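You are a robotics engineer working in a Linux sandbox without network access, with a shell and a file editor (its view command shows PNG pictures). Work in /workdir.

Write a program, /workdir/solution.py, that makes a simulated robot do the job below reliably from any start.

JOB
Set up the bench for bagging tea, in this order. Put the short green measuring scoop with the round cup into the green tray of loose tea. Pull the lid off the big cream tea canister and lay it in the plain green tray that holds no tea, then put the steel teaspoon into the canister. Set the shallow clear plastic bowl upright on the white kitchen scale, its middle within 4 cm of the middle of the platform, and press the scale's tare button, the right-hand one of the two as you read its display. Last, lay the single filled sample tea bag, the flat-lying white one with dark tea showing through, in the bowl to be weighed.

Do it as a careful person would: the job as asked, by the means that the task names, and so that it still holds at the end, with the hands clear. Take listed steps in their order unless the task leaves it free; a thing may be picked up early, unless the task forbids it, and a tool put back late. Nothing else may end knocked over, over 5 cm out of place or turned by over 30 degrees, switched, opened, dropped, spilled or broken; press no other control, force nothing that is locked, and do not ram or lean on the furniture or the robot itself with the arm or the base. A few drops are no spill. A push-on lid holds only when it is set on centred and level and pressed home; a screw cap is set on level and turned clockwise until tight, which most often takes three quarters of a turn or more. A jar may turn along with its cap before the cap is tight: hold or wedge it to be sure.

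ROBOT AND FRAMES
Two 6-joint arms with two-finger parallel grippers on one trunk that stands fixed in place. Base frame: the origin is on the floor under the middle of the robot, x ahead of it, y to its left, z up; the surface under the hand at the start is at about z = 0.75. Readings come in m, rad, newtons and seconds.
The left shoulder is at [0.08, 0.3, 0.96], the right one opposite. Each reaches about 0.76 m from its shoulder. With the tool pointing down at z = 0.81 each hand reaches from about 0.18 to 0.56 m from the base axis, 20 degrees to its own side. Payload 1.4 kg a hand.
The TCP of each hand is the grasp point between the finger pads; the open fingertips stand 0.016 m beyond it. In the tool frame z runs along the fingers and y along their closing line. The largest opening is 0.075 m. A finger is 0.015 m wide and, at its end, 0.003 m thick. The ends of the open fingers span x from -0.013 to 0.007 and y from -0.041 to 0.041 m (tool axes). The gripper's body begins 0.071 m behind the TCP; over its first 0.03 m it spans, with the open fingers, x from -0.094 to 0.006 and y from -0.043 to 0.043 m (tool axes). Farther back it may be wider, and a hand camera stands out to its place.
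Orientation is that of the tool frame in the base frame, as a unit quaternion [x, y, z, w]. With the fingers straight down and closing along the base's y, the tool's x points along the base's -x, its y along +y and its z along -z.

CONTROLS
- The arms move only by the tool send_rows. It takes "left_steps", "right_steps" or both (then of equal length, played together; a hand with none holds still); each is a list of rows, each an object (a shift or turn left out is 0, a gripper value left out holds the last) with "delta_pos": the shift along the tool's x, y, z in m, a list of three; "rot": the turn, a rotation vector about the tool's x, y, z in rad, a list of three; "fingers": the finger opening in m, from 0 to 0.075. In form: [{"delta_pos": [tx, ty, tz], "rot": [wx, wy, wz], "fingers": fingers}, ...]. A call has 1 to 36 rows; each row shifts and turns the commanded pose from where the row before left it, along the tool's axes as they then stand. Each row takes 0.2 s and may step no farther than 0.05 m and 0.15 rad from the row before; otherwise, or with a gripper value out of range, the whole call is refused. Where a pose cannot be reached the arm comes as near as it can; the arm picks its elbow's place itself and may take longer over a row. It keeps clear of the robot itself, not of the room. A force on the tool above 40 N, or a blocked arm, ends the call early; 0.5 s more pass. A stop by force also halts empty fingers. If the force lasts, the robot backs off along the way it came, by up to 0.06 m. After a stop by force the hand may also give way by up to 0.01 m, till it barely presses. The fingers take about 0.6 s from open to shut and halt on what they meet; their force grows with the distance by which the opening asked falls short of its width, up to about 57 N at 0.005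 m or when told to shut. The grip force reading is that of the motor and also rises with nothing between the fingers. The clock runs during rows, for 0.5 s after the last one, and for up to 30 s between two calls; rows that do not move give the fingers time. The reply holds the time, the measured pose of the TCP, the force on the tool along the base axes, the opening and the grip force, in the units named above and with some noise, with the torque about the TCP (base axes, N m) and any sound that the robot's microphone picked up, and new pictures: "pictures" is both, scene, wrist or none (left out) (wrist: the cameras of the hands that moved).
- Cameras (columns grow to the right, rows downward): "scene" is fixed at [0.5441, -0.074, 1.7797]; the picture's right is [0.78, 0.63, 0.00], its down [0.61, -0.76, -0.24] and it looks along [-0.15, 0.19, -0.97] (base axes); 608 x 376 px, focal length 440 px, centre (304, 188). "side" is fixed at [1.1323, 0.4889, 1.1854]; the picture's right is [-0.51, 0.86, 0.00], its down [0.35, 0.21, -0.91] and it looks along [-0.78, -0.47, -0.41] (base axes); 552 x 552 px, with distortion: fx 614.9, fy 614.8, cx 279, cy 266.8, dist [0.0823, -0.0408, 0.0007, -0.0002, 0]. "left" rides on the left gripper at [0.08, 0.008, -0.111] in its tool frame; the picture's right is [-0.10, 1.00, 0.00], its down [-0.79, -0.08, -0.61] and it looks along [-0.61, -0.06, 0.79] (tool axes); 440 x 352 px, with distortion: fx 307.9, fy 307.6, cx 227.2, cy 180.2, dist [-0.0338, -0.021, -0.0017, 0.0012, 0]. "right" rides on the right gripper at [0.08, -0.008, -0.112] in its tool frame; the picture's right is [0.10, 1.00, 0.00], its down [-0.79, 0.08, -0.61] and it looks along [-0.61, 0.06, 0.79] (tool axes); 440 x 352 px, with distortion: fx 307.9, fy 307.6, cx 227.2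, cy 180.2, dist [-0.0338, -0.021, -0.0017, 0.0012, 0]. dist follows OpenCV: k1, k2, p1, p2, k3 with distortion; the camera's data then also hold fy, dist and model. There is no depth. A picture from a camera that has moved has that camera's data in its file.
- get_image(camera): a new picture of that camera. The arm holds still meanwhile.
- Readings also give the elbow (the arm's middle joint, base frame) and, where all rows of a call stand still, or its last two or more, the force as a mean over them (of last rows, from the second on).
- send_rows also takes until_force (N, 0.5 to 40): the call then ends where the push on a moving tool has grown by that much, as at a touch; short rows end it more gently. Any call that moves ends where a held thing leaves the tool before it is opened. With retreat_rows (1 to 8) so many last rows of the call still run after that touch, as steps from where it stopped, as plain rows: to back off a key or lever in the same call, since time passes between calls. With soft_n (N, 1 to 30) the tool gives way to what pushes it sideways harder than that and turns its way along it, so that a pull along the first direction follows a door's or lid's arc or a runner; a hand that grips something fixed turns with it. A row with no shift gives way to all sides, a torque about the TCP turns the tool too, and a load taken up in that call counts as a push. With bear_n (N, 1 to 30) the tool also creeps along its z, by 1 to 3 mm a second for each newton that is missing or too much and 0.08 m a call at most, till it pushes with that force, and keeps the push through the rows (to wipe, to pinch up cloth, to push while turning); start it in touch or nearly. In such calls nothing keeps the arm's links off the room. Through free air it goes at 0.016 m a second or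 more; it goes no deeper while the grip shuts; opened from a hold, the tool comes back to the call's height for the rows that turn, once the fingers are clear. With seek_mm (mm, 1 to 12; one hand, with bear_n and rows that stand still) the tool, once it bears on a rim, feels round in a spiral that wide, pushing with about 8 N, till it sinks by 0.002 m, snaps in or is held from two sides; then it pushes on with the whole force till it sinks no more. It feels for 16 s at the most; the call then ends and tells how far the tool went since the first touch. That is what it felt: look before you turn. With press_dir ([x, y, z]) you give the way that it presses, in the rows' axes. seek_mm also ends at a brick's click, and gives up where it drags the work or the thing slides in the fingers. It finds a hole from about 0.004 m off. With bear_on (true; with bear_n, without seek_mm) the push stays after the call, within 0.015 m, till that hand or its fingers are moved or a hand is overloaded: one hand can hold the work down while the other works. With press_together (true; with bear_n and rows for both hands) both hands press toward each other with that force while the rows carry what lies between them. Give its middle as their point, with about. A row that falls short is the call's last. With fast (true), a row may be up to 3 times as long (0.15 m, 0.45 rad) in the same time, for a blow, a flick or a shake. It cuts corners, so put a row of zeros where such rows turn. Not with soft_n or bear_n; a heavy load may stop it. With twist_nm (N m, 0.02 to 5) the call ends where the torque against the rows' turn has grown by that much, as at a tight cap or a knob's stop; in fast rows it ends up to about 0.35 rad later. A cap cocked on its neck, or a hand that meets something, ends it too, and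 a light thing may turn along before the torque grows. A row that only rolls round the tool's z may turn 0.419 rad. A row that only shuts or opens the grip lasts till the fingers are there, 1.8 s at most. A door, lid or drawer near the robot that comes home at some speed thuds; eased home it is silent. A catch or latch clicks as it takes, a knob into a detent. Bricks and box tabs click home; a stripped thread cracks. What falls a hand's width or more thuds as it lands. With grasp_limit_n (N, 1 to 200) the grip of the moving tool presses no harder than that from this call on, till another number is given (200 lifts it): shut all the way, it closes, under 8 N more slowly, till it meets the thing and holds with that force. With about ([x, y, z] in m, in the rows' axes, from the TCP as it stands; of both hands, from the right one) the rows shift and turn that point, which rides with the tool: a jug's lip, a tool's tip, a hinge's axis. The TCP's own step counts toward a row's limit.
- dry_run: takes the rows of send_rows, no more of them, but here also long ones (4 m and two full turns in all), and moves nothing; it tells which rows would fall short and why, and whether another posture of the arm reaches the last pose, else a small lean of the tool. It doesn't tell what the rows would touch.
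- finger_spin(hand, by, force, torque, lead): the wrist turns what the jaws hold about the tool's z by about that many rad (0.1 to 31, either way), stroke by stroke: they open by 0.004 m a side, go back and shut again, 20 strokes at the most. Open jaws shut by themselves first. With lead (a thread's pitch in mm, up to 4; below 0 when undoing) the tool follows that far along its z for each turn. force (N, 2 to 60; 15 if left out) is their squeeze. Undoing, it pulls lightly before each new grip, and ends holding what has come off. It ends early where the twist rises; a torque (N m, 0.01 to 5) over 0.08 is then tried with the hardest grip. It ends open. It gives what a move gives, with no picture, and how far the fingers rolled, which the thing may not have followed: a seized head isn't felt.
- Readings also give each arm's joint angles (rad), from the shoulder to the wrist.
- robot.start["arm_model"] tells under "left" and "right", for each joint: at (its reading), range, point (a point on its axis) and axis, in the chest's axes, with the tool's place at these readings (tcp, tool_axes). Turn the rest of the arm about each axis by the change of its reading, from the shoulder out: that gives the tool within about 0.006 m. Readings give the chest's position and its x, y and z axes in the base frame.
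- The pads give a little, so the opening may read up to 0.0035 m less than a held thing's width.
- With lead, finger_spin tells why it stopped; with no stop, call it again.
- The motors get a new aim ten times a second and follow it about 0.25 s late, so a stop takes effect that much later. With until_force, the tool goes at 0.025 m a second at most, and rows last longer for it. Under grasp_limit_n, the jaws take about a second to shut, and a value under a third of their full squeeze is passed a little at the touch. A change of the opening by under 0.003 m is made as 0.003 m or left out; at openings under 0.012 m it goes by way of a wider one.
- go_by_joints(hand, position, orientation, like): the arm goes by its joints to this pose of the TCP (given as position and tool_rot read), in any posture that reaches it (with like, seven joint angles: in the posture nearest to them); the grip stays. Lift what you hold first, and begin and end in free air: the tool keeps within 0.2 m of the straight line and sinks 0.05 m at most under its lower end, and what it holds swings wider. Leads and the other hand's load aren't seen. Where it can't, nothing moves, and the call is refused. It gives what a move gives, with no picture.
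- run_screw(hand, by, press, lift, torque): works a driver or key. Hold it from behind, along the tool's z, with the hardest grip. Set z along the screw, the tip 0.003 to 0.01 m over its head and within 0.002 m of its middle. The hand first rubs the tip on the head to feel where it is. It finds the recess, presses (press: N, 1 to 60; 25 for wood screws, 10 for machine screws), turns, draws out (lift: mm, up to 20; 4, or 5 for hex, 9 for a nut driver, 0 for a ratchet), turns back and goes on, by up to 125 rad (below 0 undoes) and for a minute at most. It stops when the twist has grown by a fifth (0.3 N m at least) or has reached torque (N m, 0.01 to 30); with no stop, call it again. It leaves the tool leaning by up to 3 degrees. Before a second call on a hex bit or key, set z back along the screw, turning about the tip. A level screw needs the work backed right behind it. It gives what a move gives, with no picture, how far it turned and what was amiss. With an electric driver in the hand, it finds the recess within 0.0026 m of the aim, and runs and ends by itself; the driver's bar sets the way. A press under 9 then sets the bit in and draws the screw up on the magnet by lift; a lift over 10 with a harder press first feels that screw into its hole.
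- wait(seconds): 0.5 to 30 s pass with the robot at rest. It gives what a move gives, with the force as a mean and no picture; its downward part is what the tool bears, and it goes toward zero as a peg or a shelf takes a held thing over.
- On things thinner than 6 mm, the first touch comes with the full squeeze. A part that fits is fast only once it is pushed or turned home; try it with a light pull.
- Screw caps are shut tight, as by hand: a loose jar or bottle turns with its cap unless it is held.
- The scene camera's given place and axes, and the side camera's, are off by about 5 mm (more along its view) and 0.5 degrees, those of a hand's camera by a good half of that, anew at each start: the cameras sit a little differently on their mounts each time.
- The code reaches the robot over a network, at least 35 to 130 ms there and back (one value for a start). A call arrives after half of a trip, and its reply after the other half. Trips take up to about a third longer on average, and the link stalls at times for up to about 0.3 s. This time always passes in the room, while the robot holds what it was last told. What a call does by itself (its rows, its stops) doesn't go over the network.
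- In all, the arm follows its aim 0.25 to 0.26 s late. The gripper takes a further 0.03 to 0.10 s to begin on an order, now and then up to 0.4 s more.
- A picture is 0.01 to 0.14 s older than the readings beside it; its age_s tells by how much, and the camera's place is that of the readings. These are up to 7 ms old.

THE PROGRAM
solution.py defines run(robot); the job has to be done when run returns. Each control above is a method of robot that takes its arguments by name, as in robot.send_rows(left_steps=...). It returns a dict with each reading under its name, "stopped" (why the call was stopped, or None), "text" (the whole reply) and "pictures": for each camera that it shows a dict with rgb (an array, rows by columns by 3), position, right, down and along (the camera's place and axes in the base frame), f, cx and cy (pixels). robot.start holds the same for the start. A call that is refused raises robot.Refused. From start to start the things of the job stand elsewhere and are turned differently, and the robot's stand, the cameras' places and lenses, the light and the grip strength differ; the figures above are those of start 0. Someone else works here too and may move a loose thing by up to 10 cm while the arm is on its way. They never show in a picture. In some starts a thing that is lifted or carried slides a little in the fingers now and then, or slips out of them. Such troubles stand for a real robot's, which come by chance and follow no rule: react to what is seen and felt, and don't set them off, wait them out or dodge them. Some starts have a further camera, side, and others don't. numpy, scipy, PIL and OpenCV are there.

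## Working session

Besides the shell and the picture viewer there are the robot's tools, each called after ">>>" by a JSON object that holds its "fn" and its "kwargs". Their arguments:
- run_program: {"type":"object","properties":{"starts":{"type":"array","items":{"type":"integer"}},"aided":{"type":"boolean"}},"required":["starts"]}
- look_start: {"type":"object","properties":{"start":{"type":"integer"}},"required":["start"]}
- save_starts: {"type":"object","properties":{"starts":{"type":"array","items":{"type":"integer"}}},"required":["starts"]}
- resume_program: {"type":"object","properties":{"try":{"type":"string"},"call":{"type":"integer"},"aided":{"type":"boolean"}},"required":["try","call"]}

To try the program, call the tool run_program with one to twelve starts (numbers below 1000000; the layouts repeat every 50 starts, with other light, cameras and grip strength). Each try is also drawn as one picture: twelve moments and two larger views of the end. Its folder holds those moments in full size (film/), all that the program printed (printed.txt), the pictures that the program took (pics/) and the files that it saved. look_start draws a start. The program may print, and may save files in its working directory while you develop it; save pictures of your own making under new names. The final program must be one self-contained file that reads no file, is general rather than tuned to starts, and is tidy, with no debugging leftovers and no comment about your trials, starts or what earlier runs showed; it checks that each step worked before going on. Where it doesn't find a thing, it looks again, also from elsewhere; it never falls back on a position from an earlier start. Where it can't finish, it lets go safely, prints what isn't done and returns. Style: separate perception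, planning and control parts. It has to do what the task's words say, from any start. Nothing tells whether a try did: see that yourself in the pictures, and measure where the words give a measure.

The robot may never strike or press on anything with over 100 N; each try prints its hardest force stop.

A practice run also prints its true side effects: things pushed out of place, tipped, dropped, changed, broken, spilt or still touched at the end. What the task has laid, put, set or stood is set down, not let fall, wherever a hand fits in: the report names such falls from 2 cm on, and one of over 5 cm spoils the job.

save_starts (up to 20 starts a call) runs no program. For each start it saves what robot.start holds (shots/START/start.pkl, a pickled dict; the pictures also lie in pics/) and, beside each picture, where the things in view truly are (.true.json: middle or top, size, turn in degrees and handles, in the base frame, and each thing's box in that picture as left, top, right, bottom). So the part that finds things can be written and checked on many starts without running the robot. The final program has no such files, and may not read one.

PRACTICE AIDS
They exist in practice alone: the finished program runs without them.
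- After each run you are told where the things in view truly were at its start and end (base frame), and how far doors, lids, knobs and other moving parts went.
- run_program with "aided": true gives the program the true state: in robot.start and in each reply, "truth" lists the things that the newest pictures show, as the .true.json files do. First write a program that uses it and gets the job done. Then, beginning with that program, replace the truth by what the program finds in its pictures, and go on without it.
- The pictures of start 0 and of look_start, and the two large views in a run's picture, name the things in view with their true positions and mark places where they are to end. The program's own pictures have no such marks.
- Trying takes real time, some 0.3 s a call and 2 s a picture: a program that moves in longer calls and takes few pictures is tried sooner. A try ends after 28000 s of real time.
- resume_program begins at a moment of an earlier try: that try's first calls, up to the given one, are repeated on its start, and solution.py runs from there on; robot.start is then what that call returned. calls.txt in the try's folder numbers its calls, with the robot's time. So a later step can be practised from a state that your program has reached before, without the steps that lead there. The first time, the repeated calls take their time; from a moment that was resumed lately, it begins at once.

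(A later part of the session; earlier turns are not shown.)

```bash
cd /workdir && cat src/10_head.py src/45_bench.py src/40_control.py
```

```text
"""Sets up the bench for bagging tea: scoop, lid, teaspoon, bowl, tare button, sample bag.

Parts: measures and geometry, perception, planning, control, and the steps of the job.
All lengths are in metres and all places in the robot's base frame.
"""
import copy
import re
from dataclasses import dataclass, replace
from functools import partial

import cv2
import numpy as np
from scipy.linalg import block_diag
from scipy.spatial.transform import Rotation, Slerp

# =====================================================================================
# Measures and geometry
# =====================================================================================

TABLE_Z = 0.75
TRAY_HALF = np.array([0.1440, 0.0765])     # half length and half width over the flange
TRAY_FLANGE = 0.012
TRAY_HEIGHT = 0.060
TRAY_FLOOR = 0.004
TEA_DEPTH = 0.018
SCOOP_RADIUS = 0.0252
SCOOP_HEIGHT = 0.025
SCOOP_HANDLE = 0.049                       # from the cup's middle to the handle's end
CAN_RADIUS = 0.058
CAN_HEIGHT = 0.100
LID_RADIUS = 0.061
LID_SEAT = 0.086                           # the lid's lower edge above the canister's foot
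KNOB_HEIGHT = 0.038                        # the knob's middle above the lid's lower edge
KNOB_RADIUS = 0.011
SPOON_LENGTH = 0.140
BOWL_RADIUS = 0.0795
BOWL_HEIGHT = 0.038
PLATFORM_RADIUS = 0.052
PLATFORM_HEIGHT = 0.032
TARE_BUTTON = np.array([-0.090, -0.0105, 0.024])   # scale's frame: x away from the reader
BAG_HALF = np.array([0.050, 0.036])
BASKET_HALF = np.array([0.156, 0.068])
BASKET_HEIGHT = 0.073
CLUTTER_HALF = np.array([0.16, 0.15])      # kept clear of beside the plain tray, whatever stands there
CLUTTER_HEIGHT = 0.125
SAFE_LEVEL = TABLE_Z + 0.17                # an empty hand at this height passes over everything

OPEN = 0.075
FINGER_TIP = 0.016                         # the fingertips beyond the TCP
UP = np.array([0.0, 0.0, 1.0])
TOOL_DOWN = np.diag([-1.0, 1.0, -1.0])


def rotation(vector):
    return Rotation.from_rotvec(vector).as_matrix()


def rotation_vector(matrix):
    return Rotation.from_matrix(matrix).as_rotvec()


def transposed(matrix):
    return np.swapaxes(matrix, -1, -2)


def turn(axis, angle):
    """Rotation about the axis 'x', 'y' or 'z'; an array of angles gives an array of them."""
    return rotation(np.multiply.outer(angle, np.eye(3)['xyz'.index(axis)]))


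def direction(angle):
    """Level unit vector(s) at this angle from the base's x."""
    return np.stack([np.cos(angle), np.sin(angle), np.zeros_like(angle, dtype=float)], -1)


def bearing(vector):
    return np.arctan2(vector[..., 1], vector[..., 0])


def wrap(angle):
    return (angle + np.pi) % (2 * np.pi) - np.pi


def limited(vector, length):
    return vector * min(1.0, length / max(np.linalg.norm(vector), 1e-9))


def level_distance(a, b):
    return float(np.linalg.norm((np.asarray(a) - b)[:2]))


def tool_axes(heading, pitch, roll=0.0, lean=0.0):
    """Tool pointing down, pitched toward the heading, rolled, then leant about its closing line."""
    return turn('z', heading) @ turn('y', -pitch) @ TOOL_DOWN @ turn('z', roll) @ turn('y', lean)


def ring(radius, z=0.0, count=48, middle=(0.0, 0.0)):
    return direction(np.arange(count) * 2 * np.pi / count) * radius + [middle[0], middle[1], z]


def path(corners, step=0.004):
    """Evenly spaced points along the line through these corners."""
    corners = np.array(corners, float)
    run = np.r_[0, np.cumsum(np.linalg.norm(np.diff(corners, axis=0), axis=1))]
    count = max(1, round(run[-1] / step))
    at = (np.arange(count) + 0.5) * run[-1] / count
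    return np.stack([np.interp(at, run, column) for column in corners.T], 1)


def frame(half, z, step=0.008, middle=0.0):
    """Points round a level rectangle."""
    return path([(middle + a * half[0], b * half[1], z) for a, b in ((1, 1), (-1, 1), (-1, -1), (1, -1), (1, 1))], step)


def both_sides(points):
    """The points, then their mirror image about the x-z plane in reverse order."""
    return np.r_[points, points[::-1] * [1, -1, 1]]


def grid(*values):
    """All combinations of the values, one flat array for each."""
    return [a.ravel() for a in np.meshgrid(*values, indexing='ij')]


def apply(axes, vector):
    """Turns vector(s) by rotation(s)."""
    return np.einsum('...ij,...j->...i', axes, vector)


@dataclass
class Thing:
    """Where a thing stands: the origin of its shape (on its foot) and its turn about z."""
    kind: str
    place: np.ndarray
    yaw: float = 0.0
    level: float = TABLE_Z      # the height of what it stands on

    def point(self, local):
        return self.place + np.asarray(local) @ turn('z', self.yaw).T

    def shifted(self, vector):
        return replace(self, place=self.place + vector)

    def local(self, point):
        return (np.asarray(point) - self.place) @ turn('z', self.yaw)


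def standing(kind, place, level):
    return Thing(kind, np.r_[place[:2], level], level=level)


# =====================================================================================
# Keeping track of the bench
# =====================================================================================

PARKING = {'left': (np.array([0.22, 0.50, 1.0]), tool_axes(np.radians(50), np.radians(5))),
           'right': (np.array([0.26, -0.34, 1.0]), tool_axes(np.radians(-10), np.radians(5)))}
BENCH_MIDDLE, BENCH_SPAN = np.array([0.56, 0.0, TABLE_Z]), (0.28, 0.5)
LOOKOUTS = [np.array([x, y, TABLE_Z]) for x in (0.40, 0.60) for y in (-0.28, -0.09, 0.10, 0.29)]
# The second of each pair shows best from above, so it is placed by its distance from the first.
NEIGHBOURS = {'tea tray': 'plain tray', 'scale': 'basket'}


class Bench:
    """Knows where the things are, from the scene camera and, more exactly, from the cameras on the hands."""

    def __init__(self, robot, arms):
        self.robot, self.arms = robot, arms
        self.things = {}
        self.overhead = {}            # where the scene camera last saw each thing
        self.overhead_views = {}      # and the view in which it did
        self.offset = np.zeros(3)     # from there to where the hands find it
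        self.doubted = []             # what the scene camera saw and a hand's camera then didn't
        self.view = None              # the latest view from a hand

    def obstacles(self, *left_out):
        things = [thing for kind, thing in self.things.items() if kind not in left_out]
        if 'plain tray' in self.things:
            tray = self.things['plain tray']
            beside = [tray.point([0, side * (TRAY_HALF[1] + 0.025 + CLUTTER_HALF[1]), 0]) for side in (-1, 1)]
            things.append(Thing('clutter', max(beside, key=lambda place: place[1]), tray.yaw))
        return things

    def change(self, kind, new_kind):
        """The same thing is from now on known by other looks."""
        for known in (self.things, self.overhead):
            if kind in known:
                known[new_kind] = replace(known.pop(kind), kind=new_kind)
        self.overhead_views[new_kind] = self.overhead_views.get(kind)

    def forget(self, kind):
        self.things.pop(kind, None)
        self.overhead.pop(kind, None)

    def park(self, *arms):
        """Takes these arms out of the way and out of the scene camera's view."""
        for arm in arms:
            place, axes = PARKING[arm.side]
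            if np.linalg.norm(arm.place - place) > 0.04:
                arm.travel(place, axes, self.obstacles(), place[2])

    def find(self, view, guess, span, known, trusted=False):
        """Looks for a thing near the guess. The empty bags in the basket are never taken for the sample."""
        basket = known.get('basket') if guess.kind == 'bag' else None
        if basket:
            view = view.without(basket.point(frame(BASKET_HALF - 0.005, BASKET_HEIGHT)))
        sighting = sight(view, guess, span, trusted)
        return None if sighting and basket and thing_distance(basket, sighting.thing.place) < 0 else sighting

    def supported(self, thing):
        """The thing on the level of what lies under its place."""
        scale = self.things.get('scale front')
        if thing.kind == 'bowl' and scale and level_distance(thing.place, scale.place) < PLATFORM_RADIUS + 0.01:
            return standing(thing.kind, thing.place, TABLE_Z + PLATFORM_HEIGHT)
        return standing(thing.kind, thing.place, TABLE_Z + TRAY_FLOOR * (thing.kind == 'scoop'))

    # ----- With the scene camera -----

    def scene_view(self):
        view = View(self.robot.get_image(camera='scene')['pictures']['scene'])
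        for arm in self.arms:
            arm.hide_in(view)
        return view

    def looks_moved(self, kind, view, least_likeness=0.5):
        return kind in self.overhead and likeness(self.overhead_views[kind], view, self.overhead[kind]) < least_likeness

    def shows_as(self, kind, other_kind):
        """Whether a known thing has, from above, these other looks."""
        self.park(*self.arms)
        return sight(self.scene_view(), replace(self.things[kind].shifted(-self.offset), kind=other_kind), 0.05) is not None

    def survey(self, *kinds):
        """Parks the arms and looks for these things from above: near where they were, else over the whole bench."""
        self.park(*self.arms)
        view = self.scene_view()
        for kind in kinds:
            if kind in self.overhead and not self.looks_moved(kind, view, 0.85):
                continue
            guesses = [(self.things[kind].shifted(-self.offset), 0.125)] if kind in self.things else []
            for guess, span in guesses + [(self.supported(Thing(kind, BENCH_MIDDLE)), BENCH_SPAN)]:
                sighting = self.find(view, guess, span, self.overhead)
                if sighting and self.supported(sighting.thing).level != guess.level:
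                    sighting = self.find(view, self.supported(sighting.thing), 0.03, self.overhead)
                if sighting and not any(doubt.kind == kind and level_distance(doubt.place, sighting.thing.place) < 0.01
                                        for doubt in self.doubted):
                    self.note_overhead(sighting.thing, view)
                    break
            else:
                self.overhead.pop(kind, None)

    def note_overhead(self, seen, view):
        """Moves a known thing as far as it has moved in the scene camera, unless a hand has seen that already."""
        known, before, thing = self.things.get(seen.kind), self.overhead.get(seen.kind), seen.shifted(self.offset)
        if known:
            options = [known]
            if before:
                options.append(replace(known.shifted((seen.place - before.place) * [1, 1, 0]), yaw=seen.yaw))
            nearest = min(options, key=lambda option: level_distance(option.place, thing.place))
            if level_distance(nearest.place, thing.place) < 0.035:
                thing = nearest
        self.things[seen.kind], self.overhead[seen.kind], self.overhead_views[seen.kind] = thing, seen, view

    # ----- With the cameras on the hands -----

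    def note_sighting(self, arm, sighting):
        if not sighting:
            return None
        arm.camera.learn(sighting)
        self.view = self.view.twisted(sighting.twist)
        thing = self.things[sighting.thing.kind] = sighting.thing
        above, neighbour = self.overhead.get(thing.kind), self.overhead.get(NEIGHBOURS.get(thing.kind))
        if thing.kind in NEIGHBOURS and above and level_distance(above.place, thing.place) < 0.04:
            self.offset = (thing.place - above.place) * [1, 1, 0]
            if neighbour:
                self.things[neighbour.kind] = neighbour.shifted(self.offset)
        return thing

    def confirm(self, arm, thing):
        """Measures a thing once more from where the hand is."""
        self.view = arm.look()
        return self.note_sighting(arm, confirm(self.view, thing))

    def look_at(self, arm, points, like=None):
        self.park(*(other for other in self.arms if other is not arm))
        value, place, axes = plan_look(arm.kinematics, points, self.obstacles(), like)
        if value == -np.inf:
            raise Interrupted(f'the {arm.side} hand finds no place to look from')
        arm.travel(place, axes, self.obstacles(), opening=OPEN if arm.load is None else None)
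        self.view = arm.look()

    def inspect(self, arm, kind, like=None):
        """A known thing as the hand's camera measures it; if it isn't seen from two sides, it has to be found anew."""
        guess = self.things[kind]
        for _ in range(2):
            self.look_at(arm, guess.point(np.concatenate([outline.points for outline in LOOKS[kind].outlines])[::4]), like)
            if kind in NEIGHBOURS.values() and kind in self.overhead:
                return guess
            thing = self.note_sighting(arm, self.find(self.view, guess, 0.12, self.things, trusted=True))
            if thing:
                return thing
            arm.shun()
        if kind in self.overhead:
            self.doubted.append(self.overhead[kind])
        self.forget(kind)
        raise Interrupted(f'the {kind} is not where it was')

    def nearest_arm(self, place):
        return min(self.arms, key=lambda arm: level_distance(arm.kinematics.base, place))

    def seek(self, kind):
        """Looks over the bench with the hands' cameras, place by place."""
        for spot in LOOKOUTS:
            arm = self.nearest_arm(spot)
            self.look_at(arm, spot + ring(0.13, count=16))
            if self.note_sighting(arm, self.find(self.view, self.supported(Thing(kind, spot)), 0.16, self.things)):
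                return
        self.doubted.clear()
        raise Interrupted(f'the {kind} was not found')

    def locate(self, *kinds):
        """Makes sure that the places of these things are known, and brings those of the others up to date."""
        self.survey(*dict.fromkeys([*self.overhead, *kinds]))
        for kind in kinds:
            if kind not in self.things:
                self.seek(kind)


# =====================================================================================
# Control
# =====================================================================================

class Interrupted(Exception):
    """A step went otherwise than planned and has to be begun afresh."""


class Arm:
    """Moves one arm. It keeps the pose last commanded, since the soft joints trail it.

    Axes given to its moves are the true ones; the aim and the routes are kept as read.
    """

    MAX_ROWS = 36
    MAX_LEAD = 0.022      # how far the command may run ahead of the hand while it settles
    STILL = {'delta_pos': [0.0, 0.0, 0.0]}

    def __init__(self, robot, side):
        self.robot, self.side = robot, side
        self.kinematics = Kinematics(robot.start['arm_model'][side], np.array(robot.start['chest position']))
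        self.camera = HandCamera(self.kinematics)
        self.load = None      # points round what the hand holds, in the tool frame
        self.sounds = []
        self.read(robot.start)
        self.aim_place, self.aim_axes = self.place, self.read_axes

    @property
    def axes(self):
        return self.kinematics.as_true(self.place, self.read_axes)

    def read(self, reply):
        self.reply = reply
        self.place = np.array(reply[f'{self.side}_position'])
        self.read_axes = Rotation.from_quat(reply[f'{self.side}_tool_rot']).as_matrix()
        self.opening = reply[f'{self.side}_opening']
        self.sounds += re.findall(r'heard: (.*)', reply.get('text', ''))
        self.force = np.array(reply.get(f'{self.side}_mean force', reply[f'{self.side}_contact_force']))

    def send(self, rows, **options):
        for first in range(0, len(rows), self.MAX_ROWS):
            try:
                self.read(self.robot.send_rows(**{f'{self.side}_steps': rows[first:first + self.MAX_ROWS]}, **options))
                trouble = self.reply['stopped'] or ('out of reach' in self.reply['text'] and 'it fell short')
            except self.robot.Refused as refusal:
                trouble = refusal
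            if trouble:
                self.aim_place, self.aim_axes = self.place, self.read_axes
                raise Interrupted(f'the {self.side} arm was stopped: {trouble}')

    def shun(self):
        """Later plans keep away from the pose that the hand is in."""
        self.kinematics.shunned.append((self.place, self.axes))

    def follow(self, places, read_axes, pace, opening=None):
        """Commands a move through these poses, by no more than the pace in a row."""
        places, turns = np.r_[self.aim_place[None], places], Rotation.from_matrix(np.r_[self.aim_axes[None], read_axes])
        efforts = np.maximum(np.linalg.norm(np.diff(places, axis=0), axis=1) / pace, (turns[:-1].inv() * turns[1:]).magnitude() / 0.12)
        marks = np.r_[0, np.cumsum(efforts + 1e-6)]
        at = np.linspace(0, marks[-1], int(marks[-1]) + 2)[1:]
        rows = []
        for place, axes in zip(np.transpose([np.interp(at, marks, column) for column in places.T]), Slerp(marks, turns)(at).as_matrix()):
            rows.append({'delta_pos': ((place - self.aim_place) @ self.aim_axes).tolist(),
                         'rot': rotation_vector(self.aim_axes.T @ axes).tolist()})
            self.aim_place, self.aim_axes = place, axes
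        if opening is not None:
            rows[0]['fingers'] = opening
        self.send(rows)

    def shift(self, vector, pace=0.02):
        self.follow([self.aim_place + vector], [self.aim_axes], pace)

    def reach(self, place, axes, tolerance=0.0015, tries=4, pace=0.02):
        """Moves straight until the hand itself, and not just the command, is at this pose."""
        read_axes = self.kinematics.as_read(place, axes)
        for _ in range(tries):
            miss, twist = place - self.place, rotation_vector(read_axes @ self.read_axes.T)
            if np.linalg.norm(miss) < tolerance and np.linalg.norm(twist) < 0.02:
                break
            lead, swing = self.aim_place - self.place, rotation_vector(self.aim_axes @ self.read_axes.T)
            self.follow([place + limited(lead, self.MAX_LEAD)], [rotation(limited(swing, 0.06)) @ read_axes], pace)

    def travel(self, place, axes, obstacles, lowest=SAFE_LEVEL, opening=None):
        """Rises, swings over the obstacles, setting the fingers meanwhile, and comes down to about this pose."""
        goal = (place, self.kinematics.as_read(place, axes))
        places, read_axes = plan_route(self.kinematics, (self.place, self.read_axes), goal,
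                                       max(self.opening, opening or 0.0), obstacles, lowest, self.load)
        pace = 0.045 if self.load is None else 0.028
        if places[0, 2] > self.place[2] + 0.002:
            self.reach(places[0], self.axes, 0.008, 2, pace)
        self.follow(places, read_axes, pace, opening)
        if places[-1, 2] > place[2] + 0.002:
            self.follow([place], [goal[1]], 0.025)

    def lower(self, place, axes, deeper=0.0, firmness=0.006, lasting=0.002):
        """Comes down from above this place to that much below it, or until something bears the hand.

        It is borne when it stays behind its command by the firmness more than in free air; that is then eased to lasting.
        """
        self.reach(place + 0.03 * UP, axes, 0.002, 3)
        self.shift(-0.016 * UP, 0.008)
        trail = self.place[2] - self.aim_place[2]
        while self.place[2] > place[2] - deeper + 0.001:
            press = self.place[2] - self.aim_place[2] - trail
            stepped(self, place, press)
            if press > firmness:
                self.shift((press - lasting) * UP)
                break
            sideways = limited((place - self.place)[:2], 0.004) * 0.7 * (press < 0.003)
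            self.shift(np.r_[sideways, -np.clip(self.place[2] - place[2] + deeper, 0.002, 0.004)])

    def rise(self, height):
        """Goes straight up by about this much, gently at first."""
        place, axes = self.place, self.axes
        height = min(height, ceiling(self.kinematics, place, self.read_axes) - place[2])
        self.follow([place + min(height, 0.02) * UP], [self.read_axes], 0.007)
        self.reach(place + height * UP, axes, 0.012, 2, 0.012)

    def grip(self, opening, force=200):
        """Sets the fingers. A soft thing that gives way between them can stop the call, which is then given again."""
        try:
            self.send([{'fingers': opening}], grasp_limit_n=force)
        except Interrupted:
            self.send([{'fingers': opening}], grasp_limit_n=force)

    def look(self):
        """A view from the hand's camera, without what the hand holds."""
        self.send([self.STILL], pictures='wrist')
        view = self.camera.view(self.reply['pictures'][self.side], self.place, self.read_axes, self.opening)
        if self.load is not None:
            view.hide(self.place + self.load @ self.axes.T, 0.006)
        return view

    def hide_in(self, view):
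        """Marks what the arm and its load cover in another camera's view."""
        elbow, pitch_joint, centre, _ = self.kinematics.chain(self.kinematics.inverse(self.place, self.read_axes)[0])
        for ends, radius in (((self.kinematics.base, elbow), 0.06), ((elbow, pitch_joint), 0.055), ((pitch_joint, centre), 0.07)):
            view.hide(np.array(ends), radius)
        view.hide(self.place + hand_balls(self.opening)[:, :3] @ self.axes.T, 0.025)
        if self.load is not None:
            view.hide(self.place + self.load @ self.axes.T, 0.015)
```

```bash
cd /workdir && cat src/20_vision.py
```

```text
# =====================================================================================
# Perception
# =====================================================================================

def ramp(values, zero, one):
    return np.clip((values - zero) / (one - zero), 0, 1)


def colour_cues(rgb):
    """Channels in which outlines show as steps, and soft classes (0 to 1) of the bench's colours."""
    red, green, blue = cv2.split(cv2.GaussianBlur(rgb.astype(np.float32), (0, 0), 0.7))
    low, high = np.minimum(np.minimum(red, green), blue), np.maximum(np.maximum(red, green), blue)
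    reddish, bluish = np.log((red + 8) / (green + 8)), np.log((blue + 8) / (green + 8))
    return {
        'whiteness': low, 'brightness': high, 'redness': red - green, 'greenness': green - (red + blue) / 2,
        'pale': ramp(low, 70, 115) * ramp(np.abs(reddish), 0.22, 0.12) * ramp(bluish, -0.30, -0.18),
        'green': ramp(-reddish - bluish, 0.40, 0.75) * ramp(reddish, -0.05, -0.15),
        'red': ramp(reddish, 0.10, 0.38),
        'pink': ramp(reddish, 0.12, 0.22) * ramp(reddish, 0.60, 0.45) * ramp(bluish, 0.02, 0.08) * ramp(low, 60, 90),
        'wood': ramp(reddish, 0.05, 0.14) * ramp(reddish, 0.50, 0.38) * ramp(bluish, -0.13, -0.24) * ramp(high, 60, 100),
        'dark': ramp(high, 90, 55),
    }


def sample(image, pixels):
    pixels = pixels.astype(np.float32)
    return cv2.remap(image, pixels[..., 0], pixels[..., 1], cv2.INTER_LINEAR)


class View:
    """A picture freed of distortion, its camera's pose, and which of its pixels are clear.

    The camera may truly be turned about the pivot, by a twist of the given covariance.
    """

    def __init__(self, picture):
        self.focal = np.array([picture['f'], picture.get('fy', picture['f'])])
        self.centre = np.array([picture['cx'], picture['cy']])
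        lens = np.array([[self.focal[0], 0, self.centre[0]], [0, self.focal[1], self.centre[1]], [0, 0, 1]])
        distortion = np.array(picture.get('dist', np.zeros(5)), float)
        self.rgb = cv2.undistort(picture['rgb'], lens, distortion)
        self.cues = colour_cues(self.rgb)
        whole = cv2.undistort(np.ones(self.rgb.shape[:2], np.float32), lens, distortion)
        self.clear = cv2.erode((whole > 0.99).astype(np.float32), np.ones((3, 3)))
        self.position = np.array(picture['position'])
        self.axes = Rotation.from_matrix(np.transpose([picture[key] for key in ('right', 'down', 'along')])).as_matrix()
        self.pivot, self.twist_covariance = self.position, np.eye(3) * 1e-8

    def without(self, points):
        view = copy.copy(self)
        view.clear = self.clear.copy()
        view.hide(points)
        return view

    def twisted(self, twist):
        view = copy.copy(self)
        view.position = self.pivot + rotation(twist) @ (self.position - self.pivot)
        view.axes = rotation(twist) @ self.axes
        return view

    def depth(self, points):
        return (points - self.position) @ self.axes[:, 2]

    def project(self, points):
        local = (points - self.position) @ self.axes
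        return local[..., :2] / np.maximum(local[..., 2:], 1e-3) * self.focal + self.centre

    def hide(self, points, margin=0.0):
        """Marks the pixels of the convex solid through these points, grown by the margin, as not clear."""
        points = (points[:, None] + margin * ring(1.0, count=8) @ self.axes.T).reshape(-1, 3)
        points = points[self.depth(points) > 0.02]
        if len(points) > 2:
            cv2.fillConvexPoly(self.clear, cv2.convexHull(np.round(self.project(points)).astype(np.int32)), 0.0)


# ----- What the things look like -----------------------------------------------------

@dataclass
class Patch:
    """Level points of a thing that show one colour class, or with expected=False don't."""
    cue: str
    points: np.ndarray
    expected: bool = True


@dataclass
class Outline:
    """A closed line on a thing, or the silhouette of the convex solid through the points."""
    cue: str
    points: np.ndarray
    sign: int = 1          # 1: the cue is higher inside, -1: lower inside, 0: either
    solid: bool = False


@dataclass
class Looks:
    patches: list          # to find the thing by
    outlines: list         # to measure it by
    sure: float            # the least quality of a sighting that is believed
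    period: float = 2 * np.pi     # the turn after which its patches are the same; 0: round


def egg(z, grow=0.0, count=64):
    """The outline of the scale's body, round the middle of its platform."""
    x, y, _ = ring(1.0, count=count).T
    return np.c_[(0.088 + grow) * x - 0.023, (0.0674 + grow + 0.006 * x) * y, np.full(count, z)]


def ball(radius, half_height, z):
    return np.concatenate([ring(radius * np.cos(a), z + half_height * np.sin(a), 32) for a in np.linspace(-1.4, 1.4, 15)])


def tray_looks(with_tea):
    patches = [Patch('green', frame(TRAY_HALF - 0.007, TRAY_HEIGHT, 0.02)),
               Patch('green', frame(TRAY_HALF + 0.005, TRAY_HEIGHT, 0.02), False),
               Patch('dark', frame((0.08, 0.02), 0.04, 0.03), with_tea)]
    return Looks(patches, [Outline('greenness', frame(TRAY_HALF + 0.001, TRAY_HEIGHT))], 0.50, np.pi)


def lid_looks(seat):
    patches = [Patch('wood', ring(0.005, seat + KNOB_HEIGHT, 6)),
               Patch('pale', np.r_[ring(0.032, seat + 0.02, 8), ring(0.05, seat + 0.02, 16)])]
    body = np.r_[ring(0.0602, seat, 96), ring(0.0602, seat + 0.017, 96), ring(0.056, seat + 0.021, 96)]
    outlines = [Outline('whiteness', body, 1, True), Outline('whiteness', ball(0.0108, 0.008, seat + 0.039), -1, True)]
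    return Looks(patches, outlines, 0.45, 0.0)


def open_canister_looks():
    patches = [Patch('dark', np.r_[ring(0.05, CAN_HEIGHT, 24), ring(0.03, CAN_HEIGHT, 8)]),
               Patch('edge', ring(CAN_RADIUS - 0.002, CAN_HEIGHT)), Patch('dark', ring(0.0585, CAN_HEIGHT, 24), False)]
    return Looks(patches, [Outline('brightness', ring(CAN_RADIUS - 0.0015, CAN_HEIGHT, 96), -1)], 0.60, 0.0)


def scoop_looks():
    handle = both_sides(path([(0.027, 0.0074, 0.0245), (0.046, 0.0055, 0.0245), (0.0486, 0.003, 0.0245),
                              (0.0486, 0.0, 0.0245)], 0.003))
    rim = ring(0.0256, SCOOP_HEIGHT)
    patches = [Patch('green', ring(0.019, SCOOP_HEIGHT, 12)), Patch('edge', rim), Patch('edge', handle)]
    return Looks(patches, [Outline('brightness', rim, 0), Outline('whiteness', handle, 0)], 0.64)


def spoon_looks():
    handle = both_sides(path([(-0.069, 0.0, 0.0034), (-0.069, 0.002, 0.0034), (-0.065, 0.005, 0.0034),
                              (-0.02, 0.0035, 0.0087), (0.026, 0.0022, 0.0145)]))
    head = ring(1.0, count=24) * [0.0214, 0.0141, 0] + [0.048, 0, 0.0105]
    patches = [Patch('red', path([(-0.064, 0, 0.006), (0.02, 0, 0.006)], 0.006), False),
               Patch('red', both_sides(path([(-0.064, 0.011, 0.006), (0.02, 0.011, 0.006)], 0.012))),
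               Patch('red', both_sides(path([(0.04, 0.007, 0.01), (0.058, 0.006, 0.01)], 0.006)), False),
               Patch('red', both_sides(path([(0.03, 0.02, 0.01), (0.06, 0.022, 0.01)], 0.01)))]
    return Looks(patches, [Outline('redness', handle, -1), Outline('redness', head, -1)], 0.60)


def bowl_looks():
    patches = [Patch('pale', np.r_[ring(0.073, BOWL_HEIGHT, 32), ring(0.04, BOWL_HEIGHT, 12)]),
               Patch('pale', ring(0.087, BOWL_HEIGHT, 32), False)]
    return Looks(patches, [Outline('whiteness', ring(0.0802, BOWL_HEIGHT, 96))], 0.60, 0.0)


def scale_looks(front_only):
    """The whole scale, or the front that still shows while the bowl stands on it."""
    def shown(points):
        return points[points[:, 0] < -0.055] if front_only else points

    display = frame((0.0105, 0.0232), 0.025, 0.004, -0.0702)
    patches = [Patch('pale', shown(egg(0.016, -0.007, 48))), Patch('pale', shown(egg(0.016, 0.008, 48)), False),
               Patch('edge', display)]
    outlines = [Outline('whiteness', display, -1), Outline('whiteness', shown(np.r_[egg(0.011), egg(0.0173)]), 1, True)]
    outlines += [Outline('whiteness', ring(0.006, 0.0227, 16, (-0.09, y)), -1) for y in (-0.0105, 0.0105)]
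    if not front_only:
        patches.append(Patch('edge', ring(0.0533, PLATFORM_HEIGHT, 32)))
        outlines.append(Outline('whiteness', ring(0.0533, PLATFORM_HEIGHT, 64)))
    return Looks(patches, outlines, 0.52)


def bag_looks():
    seam = path([(-0.043, 0.0352, 0.0095), (-0.025, 0.0344, 0.009), (0, 0.0366, 0.008), (0.042, 0.0376, 0.007)])
    outline = np.r_[seam, path([(0.0516, 0.033, 0.007), (0.0516, -0.012, 0.007)]), seam[::-1] * [1, -1, 1],
                    path([(-0.0494, -0.026, 0.0045), (-0.0494, 0.026, 0.0045)])]
    patches = [Patch('pale', np.r_[frame(BAG_HALF - 0.008, 0.008, 0.012), ring(0.012, 0.008, 4)]),
               Patch('pale', frame(BAG_HALF + 0.008, 0.008, 0.012), False),
               Patch('red', both_sides(path([(-0.04, 0.046, 0.008), (0.045, 0.046, 0.008)], 0.012)))]
    return Looks(patches, [Outline('whiteness', outline)], 0.70, np.pi)


def basket_looks():
    patches = [Patch('pink', frame(BASKET_HALF - 0.005, BASKET_HEIGHT, 0.02)),
               Patch('pink', frame(BASKET_HALF + 0.008, BASKET_HEIGHT, 0.02), False),
               Patch('red', frame((0.08, 0.015), 0.05, 0.03), False)]
    return Looks(patches, [Outline('whiteness', frame(BASKET_HALF, BASKET_HEIGHT))], 0.42, np.pi)


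LOOKS = {'tea tray': tray_looks(True), 'plain tray': tray_looks(False), 'scoop': scoop_looks(),
         'canister': lid_looks(LID_SEAT), 'open canister': open_canister_looks(), 'lid': lid_looks(0.0),
         'spoon': spoon_looks(), 'bowl': bowl_looks(), 'scale': scale_looks(False), 'scale front': scale_looks(True),
         'bag': bag_looks(), 'basket': basket_looks(),
         'scoop on tea': Looks([Patch('green', np.r_[ring(0.021, 0.02, 16), ring(0.012, 0.02, 8)]),
                                Patch('dark', ring(0.035, 0.02, 24))], [], 0.0, 0.0)}


# ----- Finding a thing ---------------------------------------------------------------

CELL = 0.002
EDGE_DIRECTIONS = 8


def outward_normals(loop):
    along = np.roll(loop, -1, 0) - np.roll(loop, 1, 0)
    normals = np.c_[along[:, 1], -along[:, 0]] / (np.linalg.norm(along, axis=1, keepdims=True) + 1e-9)
    return normals * np.sign(cv2.contourArea(loop.astype(np.float32), oriented=True))


def agreement_maps(view, patch, xs, ys, foot):
    """Seen from above at the patch's height: how well each cell agrees with the patch, from 0 to 1.

    An 'edge' patch has one map for each direction of its line. Hidden cells count half.
    """
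    pixels = view.project(np.stack(np.broadcast_arrays(xs, ys[:, None], foot + patch.points[0, 2]), -1))
    if patch.cue == 'edge':
        shade = cv2.GaussianBlur(sample(view.cues['brightness'] + view.cues['whiteness'], pixels), (0, 0), 0.7)
        slope = cv2.Sobel(shade, cv2.CV_32F, 1, 0) + 1j * cv2.Sobel(shade, cv2.CV_32F, 0, 1)
        doubled = slope ** 2 / (np.abs(slope) ** 2 + 25 ** 2)
        angles = np.arange(EDGE_DIRECTIONS) * np.pi / EDGE_DIRECTIONS
        maps = [0.5 + 0.5 * (doubled * np.exp(-2j * angle)).real.astype(np.float32) for angle in angles]
    else:
        shown = sample(view.cues[patch.cue], pixels)
        maps = [shown if patch.expected else 1 - shown]
    return 0.5 + (np.array(maps) - 0.5) * sample(view.clear, pixels)


def search(view, guess, span, yaws=None, pull=0.0):
    """Slides and turns a thing's patches within the span of the guess. Gives the best pose and its score, 0 to 1.

    The pull is the share of its score that a pose loses at the end of the span.
    """
    looks, foot = LOOKS[guess.kind], guess.place[2]
    size = max(np.linalg.norm(patch.points[:, :2], axis=1).max() for patch in looks.patches)
    border = int(size / CELL) + 2
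    stride = 2 if size > 0.1 else 1
    columns, rows = 2 * (np.broadcast_to(span, 2) / CELL).astype(int) + 1
    xs, ys = (middle + CELL * (np.arange(-border, count + border) - count // 2)
              for middle, count in zip(guess.place, (columns, rows)))
    maps = [agreement_maps(view, patch, xs, ys, foot) for patch in looks.patches]
    nearness = 1 - pull * np.hypot(np.linspace(-1, 1, columns), np.linspace(-1, 1, rows)[:, None])[::stride, ::stride]
    best, best_score = None, -1.0
    if yaws is None:
        yaws = np.linspace(0, looks.period, int(looks.period * size / (2 * stride * CELL)) + 1, endpoint=False)
    for yaw in yaws:
        score = nearness
        for patch, layers in zip(looks.patches, maps):
            points = (patch.points @ turn('z', yaw).T)[:, :2]
            chosen = np.round(bearing(outward_normals(points)) / np.pi * len(layers)).astype(int) % len(layers)
            total = np.zeros(nearness.shape, np.float32)
            for layer, (column, row) in zip(chosen, np.round(points / CELL).astype(int) + border):
                total += layers[layer, row:row + rows:stride, column:column + columns:stride]
            score = score * total / len(points)
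        row, column = np.unravel_index(score.argmax(), score.shape)
        if score[row, column] > best_score:
            best_score = score[row, column]
            best = replace(guess, place=np.array([xs[border + column * stride], ys[border + row * stride], foot]), yaw=yaw)
    return best, float(max(best_score, 0.0)) ** (1 / len(maps))


# ----- Measuring a thing -------------------------------------------------------------

def nearest_edges(view, outline, pixels, normals, reach):
    """For each point of an outline: how far off along its normal the best edge is, and how strong."""
    steps = np.arange(-reach - 1, reach + 1.01, 0.5)
    probes = pixels[:, None] + normals[:, None] * steps[:, None]
    profiles = sample(view.cues[outline.cue], probes)
    clear = sample(view.clear, probes) > 0.99
    falls = (profiles[:, :-4] - profiles[:, 4:]) * (clear[:, :-4] & clear[:, 4:])
    falls = (falls * outline.sign if outline.sign else np.abs(falls)) * np.exp(-0.5 * (steps[2:-2] / reach) ** 2)
    return steps[2:-2][falls.argmax(1)], falls.max(1), clear[:, len(steps) // 2]


def fit(view, outlines, world_points, start, prior, covariance, play):
    """Changes a state, from start on, until the outlines lie on edges of the picture.

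    world_points(points, state) places the outlines; play is how far off they may be at the start.
    Gives the state, its covariance, the share of the outlines in clear view, and the share of
    that which lies on an edge.
    """
    state, information = np.array(start, float), np.linalg.inv(covariance)
    pixels_per_metre = view.focal[0] / max(view.depth(world_points(outlines[0].points, state)).mean(), 0.1)
    finest = max(2.0, 0.0012 * pixels_per_metre)
    for reach in np.r_[np.geomspace(max(play * pixels_per_metre, 4.0), finest, 5), finest]:
        slopes, offsets, strengths, seen = [], [], [], []
        for outline in outlines:
            points = outline.points
            pixels = view.project(world_points(points, state))
            if outline.solid:
                hull = cv2.convexHull(pixels.astype(np.float32), returnPoints=False).ravel()
                points, pixels = points[hull], pixels[hull]
            normals = outward_normals(pixels)
            for collected, values in zip((offsets, strengths, seen), nearest_edges(view, outline, pixels, normals, reach)):
                collected.append(values)
            nudged = [view.project(world_points(points, state + 1e-5 * unit)) for unit in np.eye(len(state))]
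            slopes.append((((nudged - pixels) * normals).sum(-1) / 1e-5).T)
        slopes, offsets, strengths, seen = map(np.concatenate, (slopes, offsets, strengths, seen))
        trust = 0.2 * ramp(strengths, 2, 16) * seen
        step = np.zeros(len(state))
        for _ in range(8):
            misfit = offsets - slopes @ step
            weights = trust / (1 + (2 * misfit / reach) ** 2) ** 2
            normal = slopes.T @ (slopes * weights[:, None]) + information
            step = np.linalg.solve(normal, slopes.T @ (weights * offsets) - information @ (state - prior))
        state += step
    on_edge = seen & (np.abs(misfit) < 0.65 * finest) & (strengths > 4)
    return state, np.linalg.inv(normal), seen.mean(), on_edge.sum() / max(seen.sum(), 1)


@dataclass
class Sighting:
    thing: Thing
    quality: float
    twist: np.ndarray
    twist_covariance: np.ndarray


def mean_cue(view, cue, points):
    """The mean of a cue over those of the points that are in clear view."""
    pixels = view.project(points)[None]
    clear = sample(view.clear, pixels)
    return float((sample(view.cues[cue], pixels) * clear).sum() / max(clear.sum(), 1.0))


def measure(view, found, twist, expected=None):
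    """Fits a thing's pose and the camera's twist together; an expected pose helps to tell them apart.

    Gives the sighting, its quality being the share of the visible outlines that lie on edges, and the share visible.
    """
    prior, spread = np.r_[found.place[:2], found.level, found.yaw, 0, 0, 0], np.array([0.03, 0.03, 0.005, 0.2])
    if expected:
        prior[:2], spread[:2] = expected.place[:2], 0.012
        swing = wrap(2 * (expected.yaw - found.yaw)) / 2
        if abs(swing) < 0.12:
            prior[3], spread[3] = found.yaw + swing, 0.03 + abs(swing)

    def world_points(points, state):
        placed = Thing(found.kind, state[:3], state[3]).point(points)
        return view.pivot + (placed - view.pivot) @ rotation(state[4:])

    start, covariance = np.r_[found.place, found.yaw, twist], block_diag(np.diag(spread ** 2), view.twist_covariance)
    state, covariance, seen, support = fit(view, LOOKS[found.kind].outlines, world_points, start, prior, covariance, 0.006)
    return Sighting(replace(found, place=state[:3], yaw=wrap(state[3])), support, state[4:], covariance[4:, 4:]), seen


def sight_from(view, twist, guess, span, trusted):
    """Searches and measures with the camera taken as so twisted."""
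    found, score = search(view.twisted(twist), guess, span)
    if found.kind == 'bag':     # its tea shows through at one end
        ends = [1 + mean_cue(view.twisted(twist), 'whiteness', found.point(ring(0.012, 0.01, 8, (x, 0)))) for x in (-0.03, 0.03)]
        found.yaw += np.pi * (ends[0] > ends[1])
        score *= ramp(min(ends) / max(ends), 0.96, 0.88)
    doubt = 2 * np.sqrt(np.trace(view.twist_covariance)) * np.linalg.norm(found.place - view.pivot)
    expected = trusted and level_distance(found.place, guess.place) < 0.02 + doubt
    sighting, seen = measure(view, found, twist, guess if expected else None)
    sighting.quality *= score * ramp(seen, 0.2, 0.5) * (1.2 if expected else 1.0)
    return sighting


def sight(view, guess, span, trusted=False):
    """Looks for a thing within the span of the guess; a trusted guess helps to tell the camera's twist."""
    twists = [np.zeros(3)]
    if np.trace(view.twist_covariance) > np.radians(3) ** 2:
        twists = [np.radians([x, y, 0]) for x in (-3.5, 0, 3.5) for y in (-3.5, 0, 3.5)]
    best = max((sight_from(view, twist, guess, span, trusted) for twist in twists), key=lambda s: s.quality)
    return best if best.quality >= LOOKS[guess.kind].sure else None


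def confirm(view, thing):
    """Measures a thing again, from a view that may show only a part of it, if it is still where it was."""
    found, score = search(view, thing, 0.016, thing.yaw + np.radians([-4, 0, 4]), pull=0.25)
    sighting, seen = measure(view, found, np.zeros(3), thing)
    sighting.quality *= ramp(score, 0.45, 0.6) * ramp(seen, 0.1, 0.25)
    return sighting if sighting.quality >= 0.6 else None


# ----- Whether a thing is in its place -----------------------------------------------

def likeness(before, now, thing):
    """How alike two views from one fixed camera are along a thing's outlines: 1 if the same or hidden, 0 if unrelated."""
    band = np.zeros(now.clear.shape, np.uint8)
    for outline in LOOKS[thing.kind].outlines:
        pixels = np.round(now.project(thing.point(outline.points))).astype(np.int32)
        cv2.polylines(band, [cv2.convexHull(pixels) if outline.solid else pixels], True, 1, 7)
    shown = (band > 0) & (cv2.erode(np.minimum(before.clear, now.clear), np.ones((9, 9))) > 0.5)
    if shown.sum() < 0.12 * band.sum() + 20:
        return 1.0
    logarithms = (np.log(view.rgb.astype(np.float32) + 12) for view in (before, now))
    old, new = ((cv2.GaussianBlur(image, (0, 0), 1) - cv2.GaussianBlur(image, (0, 0), 3))[shown].ravel() for image in logarithms)
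    return old @ new / np.sqrt((old @ old) * (new @ new))


def disc(radius, z):
    return np.concatenate([ring(r, z, round(1500 * r)) for r in np.arange(0.005, radius + 1e-6, 0.005)])


def bare_tea(view, tray, spots):
    """For spots in the tray's frame: the share of their surroundings that shows nothing but tea."""
    return np.array([mean_cue(view, 'dark', tray.point(spot + disc(0.035, 0.01))) for spot in spots])


def scoop_in_tea(view, tray):
    scoop, score = search(view, Thing('scoop on tea', tray.place + TEA_DEPTH * UP), (0.11, 0.045))
    judged('scoop', score, tray.local(scoop.place))
    return score > 0.72


def lid_in_tray(view, tray):
    lid, score = search(view, Thing('lid', tray.place + 0.025 * UP), (0.13, 0.08))
    judged('lid', score, tray.local(lid.place))
    return score > 0.6 and (np.abs(tray.local(lid.place)[:2]) < (0.09, 0.028)).all()


def spoon_in_canister(view, canister):
    """The handle hides a piece of the bright rim, or runs inward from the rim as a light streak."""
    rim = view.project(canister.point(ring(CAN_RADIUS - 0.0015, CAN_HEIGHT, 180)))
    _, strengths, seen = nearest_edges(view, LOOKS['open canister'].outlines[0], rim, outward_normals(rim), 2.5)
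    shown = np.where(seen, strengths / np.median(strengths[seen]), 1.0)
    start, swing = grid(np.arange(len(rim)), np.radians(np.arange(-40, 41, 2)))
    heading = bearing(rim.mean(0) - rim[start]) + swing
    pixels_per_metre = view.focal[0] / view.depth(canister.place + CAN_HEIGHT * UP)
    along, across = (pixels_per_metre * direction(angle)[:, None, :2] for angle in (heading, heading + np.pi / 2))
    lines = rim[start, None] + along * np.linspace(0.006, 0.04, 15)[:, None]
    middle, left, right = (sample(view.cues['whiteness'], lines + side * across) + 10 for side in (0, 0.006, -0.006))
    streaks = np.percentile(middle / np.maximum(left, right), 20, axis=1)
    judged('spoon', np.maximum(shown, np.roll(shown, 1)).min(), streaks.max())
    return np.maximum(shown, np.roll(shown, 1)).min() < 0.22 or streaks.max() > 1.22


def bag_in_bowl(view, bowl):
    """The tea in the bag darkens a good part of the bowl's bottom."""
    pixels = view.project(bowl.point(disc(0.05, 0.012)))[None]
    brightness = sample(view.cues['brightness'], pixels)[sample(view.clear, pixels) > 0.99]
    judged('bag', np.percentile(brightness, 15) / np.percentile(brightness, 90), len(brightness))
    return len(brightness) > 100 and np.percentile(brightness, 15) < 0.82 * np.percentile(brightness, 90)


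# ----- The cameras on the hands ------------------------------------------------------

# A finger's silhouette from its back round the tip to the edge of its inner face (y = 0), and its root.
FINGER = np.array([(8, 18.1, -42.7), (7, 6.9, -13.1), (6, 2.9, 14.8), (6, 0.5, 15.3), (-4, 0, 15), (-12, 0, 7.3),
                   (-26, 0, -12.7), (-38, 0, -31.7)]) / 1000
FINGER_ROOT = np.array([(8, 7, -13), (8, 27, -60), (8, 0, -60), (-62, 0, -60), (-26, 0, -13)]) / 1000
PALM = np.array([(x, y, z) for x, z in ((5, -61), (5, -85), (-94, -61)) for y in (-75, 75)]) / 1000


class HandCamera:
    """Learns from each picture how the camera sits on its hand and how the wrist is off its reading."""

    def __init__(self, kinematics):
        self.kinematics = kinematics
        self.mount, self.mount_covariance = np.zeros(3), np.eye(3) * 0.003 ** 2
        self.wrist_axes, self.wrist_covariance = np.eye(3), np.eye(3) * np.radians(3) ** 2

    def view(self, picture, place, axes, opening):
        """The picture with the camera's true pose as far as it is known, from the hand's pose as read."""
        def both_fingers(points):
            return [(points + [0, opening / 2, 0]) * [1, side, 1] for side in (-1, 1)]

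        def world_points(points, mount):
            return place + (points + mount) @ axes.T

        view = View(picture)
        if opening > 0.02:
            outlines = [Outline('brightness', points, -1) for points in both_fingers(path(FINGER, 0.0025))]
            covariance = self.mount_covariance + np.eye(3) * 0.0002 ** 2
            play = 0.001 + np.sqrt(np.trace(covariance))
            mount, covariance, _, support = fit(view, outlines, world_points, self.mount, self.mount, covariance, play)
            if support > 0.6:
                self.mount, self.mount_covariance = mount, covariance
        for solid in (*both_fingers(FINGER[1:7]), *both_fingers(FINGER_ROOT), PALM):
            view.hide(world_points(solid, self.mount), 0.0015)
        self.wrist_axes = axes @ self.kinematics.roll(place, axes).T
        covariance = self.wrist_covariance + np.eye(3) * np.radians(0.4) ** 2
        view.position, view.pivot = view.position - axes @ self.mount, place
        view.twist_covariance = self.wrist_axes @ covariance @ self.wrist_axes.T
        return view.twisted(self.wrist_axes @ self.kinematics.wrist_error)

    def learn(self, sighting):
        """Takes over the twist found in the latest view."""
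        self.kinematics.wrist_error += self.wrist_axes.T @ sighting.twist
        self.wrist_covariance = self.wrist_axes.T @ sighting.twist_covariance @ self.wrist_axes
```

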